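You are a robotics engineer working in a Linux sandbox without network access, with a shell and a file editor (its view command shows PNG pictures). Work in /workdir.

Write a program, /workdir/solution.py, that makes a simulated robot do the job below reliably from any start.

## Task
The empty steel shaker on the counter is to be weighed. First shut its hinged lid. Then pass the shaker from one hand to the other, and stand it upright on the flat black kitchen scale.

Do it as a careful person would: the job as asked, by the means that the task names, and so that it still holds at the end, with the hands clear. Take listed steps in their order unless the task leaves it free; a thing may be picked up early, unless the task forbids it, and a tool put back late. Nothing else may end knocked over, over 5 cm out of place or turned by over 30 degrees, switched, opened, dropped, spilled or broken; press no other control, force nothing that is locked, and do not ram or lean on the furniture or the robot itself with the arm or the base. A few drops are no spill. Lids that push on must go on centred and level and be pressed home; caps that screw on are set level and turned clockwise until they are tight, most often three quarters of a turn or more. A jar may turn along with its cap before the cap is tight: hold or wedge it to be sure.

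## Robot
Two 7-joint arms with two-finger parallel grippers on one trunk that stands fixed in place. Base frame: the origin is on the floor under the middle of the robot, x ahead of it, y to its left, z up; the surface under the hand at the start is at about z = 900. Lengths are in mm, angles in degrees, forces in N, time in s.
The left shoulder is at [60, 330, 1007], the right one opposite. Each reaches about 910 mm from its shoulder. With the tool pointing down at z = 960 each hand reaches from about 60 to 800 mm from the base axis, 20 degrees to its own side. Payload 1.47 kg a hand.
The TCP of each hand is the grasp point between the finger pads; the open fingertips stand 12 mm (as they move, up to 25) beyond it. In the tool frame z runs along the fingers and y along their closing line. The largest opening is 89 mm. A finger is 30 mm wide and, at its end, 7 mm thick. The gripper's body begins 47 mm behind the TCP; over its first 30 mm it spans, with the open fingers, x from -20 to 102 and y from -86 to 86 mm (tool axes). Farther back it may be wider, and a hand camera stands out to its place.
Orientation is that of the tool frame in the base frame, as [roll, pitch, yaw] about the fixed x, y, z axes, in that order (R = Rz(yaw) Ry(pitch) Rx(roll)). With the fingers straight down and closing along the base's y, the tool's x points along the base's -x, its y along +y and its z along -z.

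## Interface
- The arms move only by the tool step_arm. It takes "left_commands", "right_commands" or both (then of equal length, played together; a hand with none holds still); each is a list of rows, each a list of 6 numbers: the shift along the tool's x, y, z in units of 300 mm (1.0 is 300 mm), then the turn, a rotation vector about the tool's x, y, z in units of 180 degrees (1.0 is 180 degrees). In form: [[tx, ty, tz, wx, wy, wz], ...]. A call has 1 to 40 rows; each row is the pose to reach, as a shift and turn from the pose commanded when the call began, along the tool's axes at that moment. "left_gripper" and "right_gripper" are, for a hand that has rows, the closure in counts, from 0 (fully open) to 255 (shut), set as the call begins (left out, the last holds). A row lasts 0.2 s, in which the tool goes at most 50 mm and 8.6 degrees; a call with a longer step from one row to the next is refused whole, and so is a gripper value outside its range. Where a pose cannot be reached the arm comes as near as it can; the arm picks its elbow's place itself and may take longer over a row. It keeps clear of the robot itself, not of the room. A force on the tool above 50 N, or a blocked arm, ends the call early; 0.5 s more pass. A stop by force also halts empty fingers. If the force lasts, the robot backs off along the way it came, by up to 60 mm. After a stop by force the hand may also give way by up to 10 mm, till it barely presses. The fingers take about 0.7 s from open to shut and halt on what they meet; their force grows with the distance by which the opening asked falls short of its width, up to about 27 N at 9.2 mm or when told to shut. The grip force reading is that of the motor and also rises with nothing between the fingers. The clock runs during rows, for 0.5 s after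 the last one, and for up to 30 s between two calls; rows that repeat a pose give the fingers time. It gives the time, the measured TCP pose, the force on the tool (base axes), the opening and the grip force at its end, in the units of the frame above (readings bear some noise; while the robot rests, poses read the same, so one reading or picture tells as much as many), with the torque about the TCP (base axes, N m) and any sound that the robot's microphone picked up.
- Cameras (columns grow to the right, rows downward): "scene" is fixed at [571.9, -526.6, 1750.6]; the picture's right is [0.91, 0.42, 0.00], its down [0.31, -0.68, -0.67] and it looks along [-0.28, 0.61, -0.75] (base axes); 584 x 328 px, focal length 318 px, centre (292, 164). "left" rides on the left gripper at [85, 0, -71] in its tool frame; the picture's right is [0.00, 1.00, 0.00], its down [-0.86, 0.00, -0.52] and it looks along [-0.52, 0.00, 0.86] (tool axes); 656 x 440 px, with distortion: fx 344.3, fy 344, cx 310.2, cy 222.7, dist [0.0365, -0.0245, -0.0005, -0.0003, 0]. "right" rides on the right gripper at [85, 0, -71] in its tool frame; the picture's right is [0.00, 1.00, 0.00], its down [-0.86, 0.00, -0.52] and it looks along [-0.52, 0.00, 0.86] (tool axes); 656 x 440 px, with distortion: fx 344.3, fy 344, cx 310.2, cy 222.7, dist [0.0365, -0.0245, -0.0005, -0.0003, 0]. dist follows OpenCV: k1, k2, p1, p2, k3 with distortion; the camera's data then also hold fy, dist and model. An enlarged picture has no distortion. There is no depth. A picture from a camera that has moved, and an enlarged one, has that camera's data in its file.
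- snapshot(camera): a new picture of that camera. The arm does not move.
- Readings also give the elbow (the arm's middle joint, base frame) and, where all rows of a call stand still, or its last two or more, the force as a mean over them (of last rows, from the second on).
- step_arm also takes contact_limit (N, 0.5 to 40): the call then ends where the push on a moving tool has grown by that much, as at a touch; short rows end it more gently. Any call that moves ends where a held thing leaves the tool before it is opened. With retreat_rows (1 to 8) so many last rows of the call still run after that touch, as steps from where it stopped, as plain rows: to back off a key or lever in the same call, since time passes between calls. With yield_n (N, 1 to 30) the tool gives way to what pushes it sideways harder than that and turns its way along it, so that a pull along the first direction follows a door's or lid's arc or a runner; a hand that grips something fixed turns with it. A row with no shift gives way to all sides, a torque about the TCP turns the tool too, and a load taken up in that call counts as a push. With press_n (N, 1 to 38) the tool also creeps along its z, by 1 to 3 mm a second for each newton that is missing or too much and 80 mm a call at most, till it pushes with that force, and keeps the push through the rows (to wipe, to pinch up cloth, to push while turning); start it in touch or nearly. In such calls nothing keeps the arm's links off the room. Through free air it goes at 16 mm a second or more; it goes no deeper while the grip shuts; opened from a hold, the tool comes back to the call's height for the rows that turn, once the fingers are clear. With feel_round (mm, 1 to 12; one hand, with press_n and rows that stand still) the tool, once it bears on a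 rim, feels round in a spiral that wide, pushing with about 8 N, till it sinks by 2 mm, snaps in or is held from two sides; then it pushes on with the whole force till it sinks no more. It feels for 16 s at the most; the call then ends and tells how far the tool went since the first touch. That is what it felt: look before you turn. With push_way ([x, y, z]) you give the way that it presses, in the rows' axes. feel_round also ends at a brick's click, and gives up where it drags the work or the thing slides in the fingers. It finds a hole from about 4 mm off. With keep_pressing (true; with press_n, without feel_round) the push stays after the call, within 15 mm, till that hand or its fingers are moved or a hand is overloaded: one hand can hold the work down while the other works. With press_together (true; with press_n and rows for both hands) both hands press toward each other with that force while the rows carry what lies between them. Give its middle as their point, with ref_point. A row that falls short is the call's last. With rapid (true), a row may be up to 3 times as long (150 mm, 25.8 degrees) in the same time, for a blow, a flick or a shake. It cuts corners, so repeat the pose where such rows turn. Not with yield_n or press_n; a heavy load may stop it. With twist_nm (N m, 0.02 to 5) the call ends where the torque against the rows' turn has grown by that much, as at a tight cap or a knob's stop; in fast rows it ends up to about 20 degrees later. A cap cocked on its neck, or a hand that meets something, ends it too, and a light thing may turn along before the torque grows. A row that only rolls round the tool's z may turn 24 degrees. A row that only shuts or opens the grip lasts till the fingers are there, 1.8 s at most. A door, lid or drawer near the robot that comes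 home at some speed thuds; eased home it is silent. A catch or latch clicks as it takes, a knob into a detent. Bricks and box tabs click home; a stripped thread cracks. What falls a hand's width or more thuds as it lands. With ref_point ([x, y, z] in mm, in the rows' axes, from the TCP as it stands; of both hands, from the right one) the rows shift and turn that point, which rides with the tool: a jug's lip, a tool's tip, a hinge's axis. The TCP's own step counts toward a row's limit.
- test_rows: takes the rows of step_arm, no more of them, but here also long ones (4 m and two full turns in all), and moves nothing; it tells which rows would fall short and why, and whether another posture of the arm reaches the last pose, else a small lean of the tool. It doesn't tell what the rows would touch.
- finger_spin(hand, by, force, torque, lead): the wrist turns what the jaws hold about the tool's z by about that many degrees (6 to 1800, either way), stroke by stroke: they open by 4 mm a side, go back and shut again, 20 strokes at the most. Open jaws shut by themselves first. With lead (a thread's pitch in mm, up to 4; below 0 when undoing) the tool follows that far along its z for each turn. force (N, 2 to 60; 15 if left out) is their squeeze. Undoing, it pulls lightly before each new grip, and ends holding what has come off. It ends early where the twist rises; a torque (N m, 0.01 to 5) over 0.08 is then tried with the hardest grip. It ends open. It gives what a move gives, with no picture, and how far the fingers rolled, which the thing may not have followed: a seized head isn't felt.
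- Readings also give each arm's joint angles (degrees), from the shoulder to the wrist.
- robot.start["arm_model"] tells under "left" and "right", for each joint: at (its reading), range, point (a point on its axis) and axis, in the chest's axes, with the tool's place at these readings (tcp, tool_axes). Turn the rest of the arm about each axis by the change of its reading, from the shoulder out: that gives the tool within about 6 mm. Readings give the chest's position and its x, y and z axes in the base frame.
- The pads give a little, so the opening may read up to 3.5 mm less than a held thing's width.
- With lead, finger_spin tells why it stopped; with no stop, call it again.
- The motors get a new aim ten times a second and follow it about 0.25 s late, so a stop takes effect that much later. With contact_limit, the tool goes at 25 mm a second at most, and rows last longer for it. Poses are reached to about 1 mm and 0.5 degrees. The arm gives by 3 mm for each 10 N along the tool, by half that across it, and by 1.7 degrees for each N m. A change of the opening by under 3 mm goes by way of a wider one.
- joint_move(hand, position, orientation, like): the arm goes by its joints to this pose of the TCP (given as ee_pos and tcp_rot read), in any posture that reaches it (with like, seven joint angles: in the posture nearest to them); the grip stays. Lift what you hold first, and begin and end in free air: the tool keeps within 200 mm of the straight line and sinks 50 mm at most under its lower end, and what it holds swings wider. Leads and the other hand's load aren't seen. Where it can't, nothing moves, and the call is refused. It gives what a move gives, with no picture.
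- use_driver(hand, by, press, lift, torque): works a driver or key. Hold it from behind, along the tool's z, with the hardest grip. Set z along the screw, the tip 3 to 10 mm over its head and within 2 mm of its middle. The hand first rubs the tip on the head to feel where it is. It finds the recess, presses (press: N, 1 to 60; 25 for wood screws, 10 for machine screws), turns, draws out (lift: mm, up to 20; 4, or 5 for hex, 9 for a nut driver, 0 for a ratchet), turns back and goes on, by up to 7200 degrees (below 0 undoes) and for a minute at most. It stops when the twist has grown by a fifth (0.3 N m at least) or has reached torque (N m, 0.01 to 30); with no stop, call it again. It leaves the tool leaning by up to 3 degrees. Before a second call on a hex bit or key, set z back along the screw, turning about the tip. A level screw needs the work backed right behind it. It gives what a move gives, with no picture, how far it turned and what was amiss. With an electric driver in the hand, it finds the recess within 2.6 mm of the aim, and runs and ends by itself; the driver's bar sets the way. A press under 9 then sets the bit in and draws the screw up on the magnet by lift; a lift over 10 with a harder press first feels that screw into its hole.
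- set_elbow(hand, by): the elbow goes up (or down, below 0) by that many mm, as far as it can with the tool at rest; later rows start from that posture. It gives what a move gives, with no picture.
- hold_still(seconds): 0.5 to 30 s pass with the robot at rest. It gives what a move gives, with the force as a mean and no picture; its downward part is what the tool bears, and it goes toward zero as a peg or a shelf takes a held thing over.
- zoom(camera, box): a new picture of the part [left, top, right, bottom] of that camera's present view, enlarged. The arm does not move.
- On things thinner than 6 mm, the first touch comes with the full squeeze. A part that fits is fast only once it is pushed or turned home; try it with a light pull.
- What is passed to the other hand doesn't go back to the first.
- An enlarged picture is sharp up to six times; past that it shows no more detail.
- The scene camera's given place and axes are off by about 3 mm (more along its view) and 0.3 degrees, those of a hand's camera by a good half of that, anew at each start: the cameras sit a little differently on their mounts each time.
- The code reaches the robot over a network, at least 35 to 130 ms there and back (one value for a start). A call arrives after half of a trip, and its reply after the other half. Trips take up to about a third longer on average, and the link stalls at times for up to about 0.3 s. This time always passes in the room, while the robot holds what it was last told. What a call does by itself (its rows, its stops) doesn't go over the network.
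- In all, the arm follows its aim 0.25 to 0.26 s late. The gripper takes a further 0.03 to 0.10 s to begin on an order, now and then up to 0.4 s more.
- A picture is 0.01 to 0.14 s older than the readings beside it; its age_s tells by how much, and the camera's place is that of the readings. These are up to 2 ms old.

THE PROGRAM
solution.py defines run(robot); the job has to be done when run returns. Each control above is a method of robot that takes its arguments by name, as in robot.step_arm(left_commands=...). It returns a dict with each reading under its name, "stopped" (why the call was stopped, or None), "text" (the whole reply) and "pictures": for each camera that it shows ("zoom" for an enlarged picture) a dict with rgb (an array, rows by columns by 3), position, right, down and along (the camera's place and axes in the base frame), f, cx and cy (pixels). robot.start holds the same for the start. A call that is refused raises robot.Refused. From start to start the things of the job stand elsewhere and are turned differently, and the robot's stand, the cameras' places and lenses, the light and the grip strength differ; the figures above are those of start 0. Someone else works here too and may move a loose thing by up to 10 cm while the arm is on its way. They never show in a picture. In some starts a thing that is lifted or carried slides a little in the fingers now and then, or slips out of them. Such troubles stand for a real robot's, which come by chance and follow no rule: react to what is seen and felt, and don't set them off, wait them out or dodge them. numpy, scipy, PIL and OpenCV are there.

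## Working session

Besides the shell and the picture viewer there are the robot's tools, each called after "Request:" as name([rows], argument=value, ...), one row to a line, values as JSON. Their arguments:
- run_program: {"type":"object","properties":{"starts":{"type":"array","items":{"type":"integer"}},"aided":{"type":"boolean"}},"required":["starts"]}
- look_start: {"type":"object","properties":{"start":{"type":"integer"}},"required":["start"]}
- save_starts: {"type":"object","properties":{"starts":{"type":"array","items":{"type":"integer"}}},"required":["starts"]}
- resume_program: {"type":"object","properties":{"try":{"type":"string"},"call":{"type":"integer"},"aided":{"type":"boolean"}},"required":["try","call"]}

Start 0 reads:
time_s: 0.0
left_ee_pos: [300.5, 251.9, 1297.2]
left_tcp_rot: [180.0, 0.0, 180.0]
left_contact_force: [0.5, 0.5, 0.5]
left_wrist_torque: [-0.01, 0.0, 0.0]
left_grip_width: 88.9
left_grip_force: 0.1
left_joint angles: [68.2, -29.2, -24.4, 81.2, -14.2, 124.9, -141.6]
left_elbow: [45.6, 433.6, 1285.3]
right_ee_pos: [327.2, -330.1, 1297.3]
right_tcp_rot: [-180.0, 0.0, -180.0]
right_contact_force: [0.5, -0.5, 0.1]
right_wrist_torque: [-0.03, 0.01, -0.01]
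right_grip_width: 88.8
right_grip_force: 0.1
right_joint angles: [87.4, -38.4, -34.6, 77.2, -28.5, 132.2, -141.1]
right_elbow: [80.2, -479.8, 1263.9]
chest position: [0.0, 0.1, 1007.0]
chest axes: [[1.0, 0.0, 0.0], [0.0, 1.0, 0.0], [0.0, 0.0, 1.0]]
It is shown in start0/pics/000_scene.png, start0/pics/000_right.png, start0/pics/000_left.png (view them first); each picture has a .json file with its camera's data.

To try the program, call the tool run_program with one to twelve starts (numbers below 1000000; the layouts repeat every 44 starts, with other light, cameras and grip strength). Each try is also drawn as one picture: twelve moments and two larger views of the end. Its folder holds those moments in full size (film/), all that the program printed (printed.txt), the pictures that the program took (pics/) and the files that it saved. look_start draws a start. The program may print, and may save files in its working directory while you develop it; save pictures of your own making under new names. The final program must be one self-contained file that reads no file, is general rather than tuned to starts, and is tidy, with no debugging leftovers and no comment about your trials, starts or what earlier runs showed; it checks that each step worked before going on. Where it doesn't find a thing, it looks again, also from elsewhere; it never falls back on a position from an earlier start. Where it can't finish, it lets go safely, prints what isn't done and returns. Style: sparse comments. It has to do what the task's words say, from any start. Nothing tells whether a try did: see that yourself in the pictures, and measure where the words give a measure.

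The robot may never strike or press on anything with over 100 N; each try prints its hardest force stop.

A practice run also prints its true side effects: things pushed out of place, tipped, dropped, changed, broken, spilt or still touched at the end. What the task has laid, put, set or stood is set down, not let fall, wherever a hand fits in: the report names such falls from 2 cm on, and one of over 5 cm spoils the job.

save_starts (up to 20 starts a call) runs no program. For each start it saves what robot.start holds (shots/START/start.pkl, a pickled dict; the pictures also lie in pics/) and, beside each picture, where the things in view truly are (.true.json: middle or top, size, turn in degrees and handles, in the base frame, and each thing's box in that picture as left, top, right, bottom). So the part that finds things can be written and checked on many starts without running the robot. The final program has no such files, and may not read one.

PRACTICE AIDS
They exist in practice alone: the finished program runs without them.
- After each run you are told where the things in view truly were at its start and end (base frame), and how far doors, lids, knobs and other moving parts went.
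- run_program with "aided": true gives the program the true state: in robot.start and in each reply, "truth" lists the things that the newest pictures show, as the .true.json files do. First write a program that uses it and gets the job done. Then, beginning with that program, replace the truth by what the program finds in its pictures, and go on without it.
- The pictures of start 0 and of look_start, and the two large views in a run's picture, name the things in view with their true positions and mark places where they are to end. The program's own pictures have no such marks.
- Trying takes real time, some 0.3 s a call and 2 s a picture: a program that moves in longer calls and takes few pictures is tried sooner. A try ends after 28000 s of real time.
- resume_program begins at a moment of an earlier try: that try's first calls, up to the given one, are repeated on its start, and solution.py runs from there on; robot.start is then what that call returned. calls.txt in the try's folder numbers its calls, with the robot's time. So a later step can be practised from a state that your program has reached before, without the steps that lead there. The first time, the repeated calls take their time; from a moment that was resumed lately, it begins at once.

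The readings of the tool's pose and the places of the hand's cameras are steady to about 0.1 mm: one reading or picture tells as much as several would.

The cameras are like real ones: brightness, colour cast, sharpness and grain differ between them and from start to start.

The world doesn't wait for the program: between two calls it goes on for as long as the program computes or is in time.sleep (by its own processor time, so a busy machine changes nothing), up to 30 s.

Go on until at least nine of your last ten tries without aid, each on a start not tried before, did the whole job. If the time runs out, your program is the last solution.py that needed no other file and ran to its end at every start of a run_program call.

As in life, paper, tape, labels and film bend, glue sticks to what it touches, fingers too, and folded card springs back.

```bash
cd /workdir; ls -laR . | head -50; cat start0/pics/*.json; nproc; python3 -c "import cv2, scipy, numpy; print(cv2.__version__, scipy.__version__, numpy.__version__)"; pip list 2>/dev/null
```

```text
.:
total 16
drwxr-xr-x  4 agent agent 4096 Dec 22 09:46 .
drwxr-xr-x 22 root  root  4096 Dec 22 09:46 ..
drwxr-xr-x  2 agent agent 4096 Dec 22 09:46 pics
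drwxr-xr-x  3 agent agent 4096 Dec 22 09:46 start0

./pics:
total 8
drwxr-xr-x 2 agent agent 4096 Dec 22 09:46 .
drwxr-xr-x 4 agent agent 4096 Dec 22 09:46 ..

./start0:
total 12
drwxr-xr-x 3 agent agent 4096 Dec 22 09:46 .
drwxr-xr-x 4 agent agent 4096 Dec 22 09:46 ..
drwxr-xr-x 2 agent agent 4096 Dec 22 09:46 pics

./start0/pics:
total 928
drwxr-xr-x 2 agent agent   4096 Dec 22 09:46 .
drwxr-xr-x 3 agent agent   4096 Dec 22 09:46 ..
-rw-r--r-- 1 agent agent    271 Jan  1  1970 000_left.json
-rw-r--r-- 1 agent agent 338017 Jan  1  1970 000_left.png
-rw-r--r-- 1 agent agent    273 Jan  1  1970 000_right.json
-rw-r--r-- 1 agent agent 304792 Jan  1  1970 000_right.png
-rw-r--r-- 1 agent agent    196 Jan  1  1970 000_scene.json
-rw-r--r-- 1 agent agent 280271 Jan  1  1970 000_scene.png
{"position": [215.9, 251.7, 1367.4], "right": [0.0006, 1.0, 0.0004], "down": [0.8555, -0.0007, 0.5177], "along": [0.5177, -0.0, -0.8555], "f": 344.3, "cx": 310.2, "cy": 222.7, "fy": 344.0, "dist": [0.0365, -0.0245, -0.0005, -0.0003, 0], "model": "radial", "age_s": 0.034}{"position": [242.1, -329.5, 1369.1], "right": [0.0008, 1.0, 0.0007], "down": [0.8559, -0.001, 0.5172], "along": [0.5172, 0.0003, -0.8559], "f": 344.3, "cx": 310.2, "cy": 222.7, "fy": 344.0, "dist": [0.0365, -0.0245, -0.0005, -0.0003, 0], "model": "radial", "age_s": 0.027}{"position": [571.9, -526.6, 1750.6], "right": [0.9078, 0.4194, 0.0], "down": [0.3126, -0.6766, -0.6667], "along": [-0.2796, 0.6053, -0.7453], "f": 318.1, "cx": 292.0, "cy": 164.0, "age_s": 0.027}2
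4.12.0 1.16.1 2.3.5
```

View /workdir/start0/pics/000_scene.png

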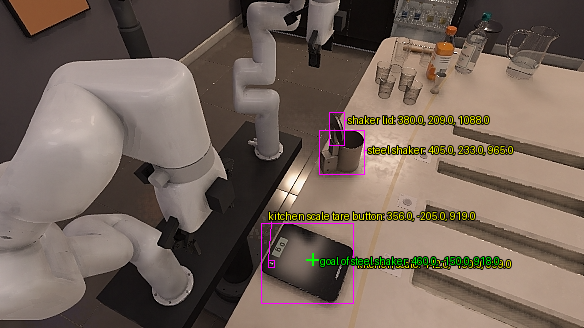

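View /workdir/start0/pics/000_right.png

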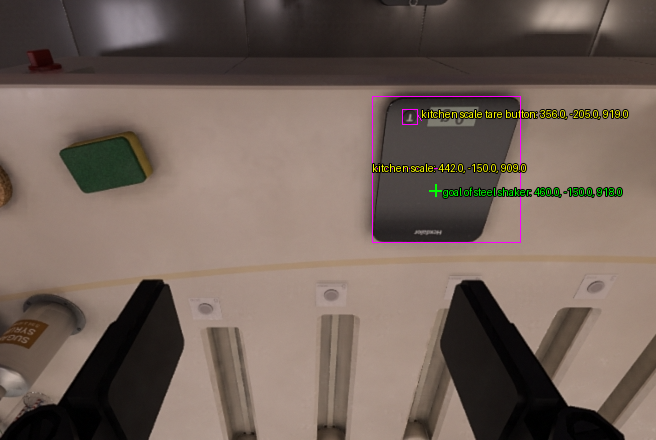

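View /workdir/start0/pics/000_left.png

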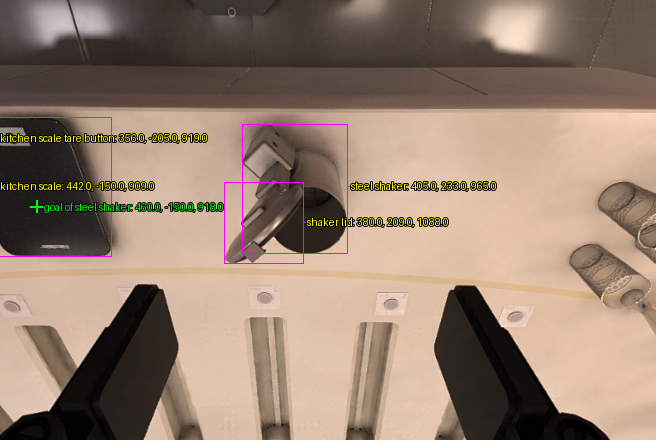

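Request:
save_starts(starts=[0,1,2,3,4,5,6,7,8,9,10,11,12,13,14,15,16,17,18,19])

```text
shots/0: start.pkl, pics/000_scene.true.json, pics/000_right.true.json, pics/000_left.true.json
shots/1: start.pkl, pics/000_scene.true.json, pics/000_right.true.json, pics/000_left.true.json
shots/2: start.pkl, pics/000_scene.true.json, pics/000_right.true.json, pics/000_left.true.json
shots/3: start.pkl, pics/000_scene.true.json, pics/000_right.true.json, pics/000_left.true.json
shots/4: start.pkl, pics/000_scene.true.json, pics/000_right.true.json, pics/000_left.true.json
shots/5: start.pkl, pics/000_scene.true.json, pics/000_right.true.json, pics/000_left.true.json
shots/6: start.pkl, pics/000_scene.true.json, pics/000_right.true.json, pics/000_left.true.json
shots/7: start.pkl, pics/000_scene.true.json, pics/000_right.true.json, pics/000_left.true.json
shots/8: start.pkl, pics/000_scene.true.json, pics/000_right.true.json, pics/000_left.true.json
shots/9: start.pkl, pics/000_scene.true.json, pics/000_right.true.json, pics/000_left.true.json
shots/10: start.pkl, pics/000_scene.true.json, pics/000_right.true.json, pics/000_left.true.json
shots/11: start.pkl, pics/000_scene.true.json, pics/000_right.true.json, pics/000_left.true.json
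shots/12: start.pkl, pics/000_scene.true.json, pics/000_right.true.json, pics/000_left.true.json
shots/13: start.pkl, pics/000_scene.true.json, pics/000_right.true.json, pics/000_left.true.json
shots/14: start.pkl, pics/000_scene.true.json, pics/000_right.true.json, pics/000_left.true.json
shots/15: start.pkl, pics/000_scene.true.json, pics/000_right.true.json, pics/000_left.true.json
shots/16: start.pkl, pics/000_scene.true.json, pics/000_right.true.json, pics/000_left.true.json
shots/17: start.pkl, pics/000_scene.true.json, pics/000_right.true.json, pics/000_left.true.json
shots/18: start.pkl, pics/000_scene.true.json, pics/000_right.true.json, pics/000_left.true.json
shots/19: start.pkl, pics/000_scene.true.json, pics/000_right.true.json, pics/000_left.true.json
```

Request:
look_start(start=1)

```text
time_s: 0.0
left_ee_pos: [361.2, 464.3, 1250.7]
left_tcp_rot: [-179.9, 0.1, 180.0]
left_contact_force: [-0.4, 0.3, 0.7]
left_wrist_torque: [0.04, 0.01, -0.01]
left_grip_width: 88.8
left_grip_force: 0.1
left_joint angles: [-44.9, -18.3, 14.3, 86.4, 4.9, 111.3, 150.5]
left_elbow: [38.5, 286.2, 1300.3]
right_ee_pos: [317.9, 40.1, 1250.8]
right_tcp_rot: [180.0, 0.0, 180.0]
right_contact_force: [-0.3, 0.0, 0.6]
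right_wrist_torque: [0.01, 0.04, 0.01]
right_grip_width: 88.7
right_grip_force: 0.1
right_joint angles: [55.3, 7.8, -0.2, 58.8, 0.1, 113.4, -124.9]
right_elbow: [111.9, -255.3, 1290.8]
chest position: [-0.0, 0.0, 1007.0]
chest axes: [[1.0, -0.0002, 0.0], [0.0002, 1.0, 0.0], [0.0, 0.0, 1.0]]
pictures: runs/002_start1/pics/000_scene.png, runs/002_start1/pics/000_right.png, runs/002_start1/pics/000_left.png
```

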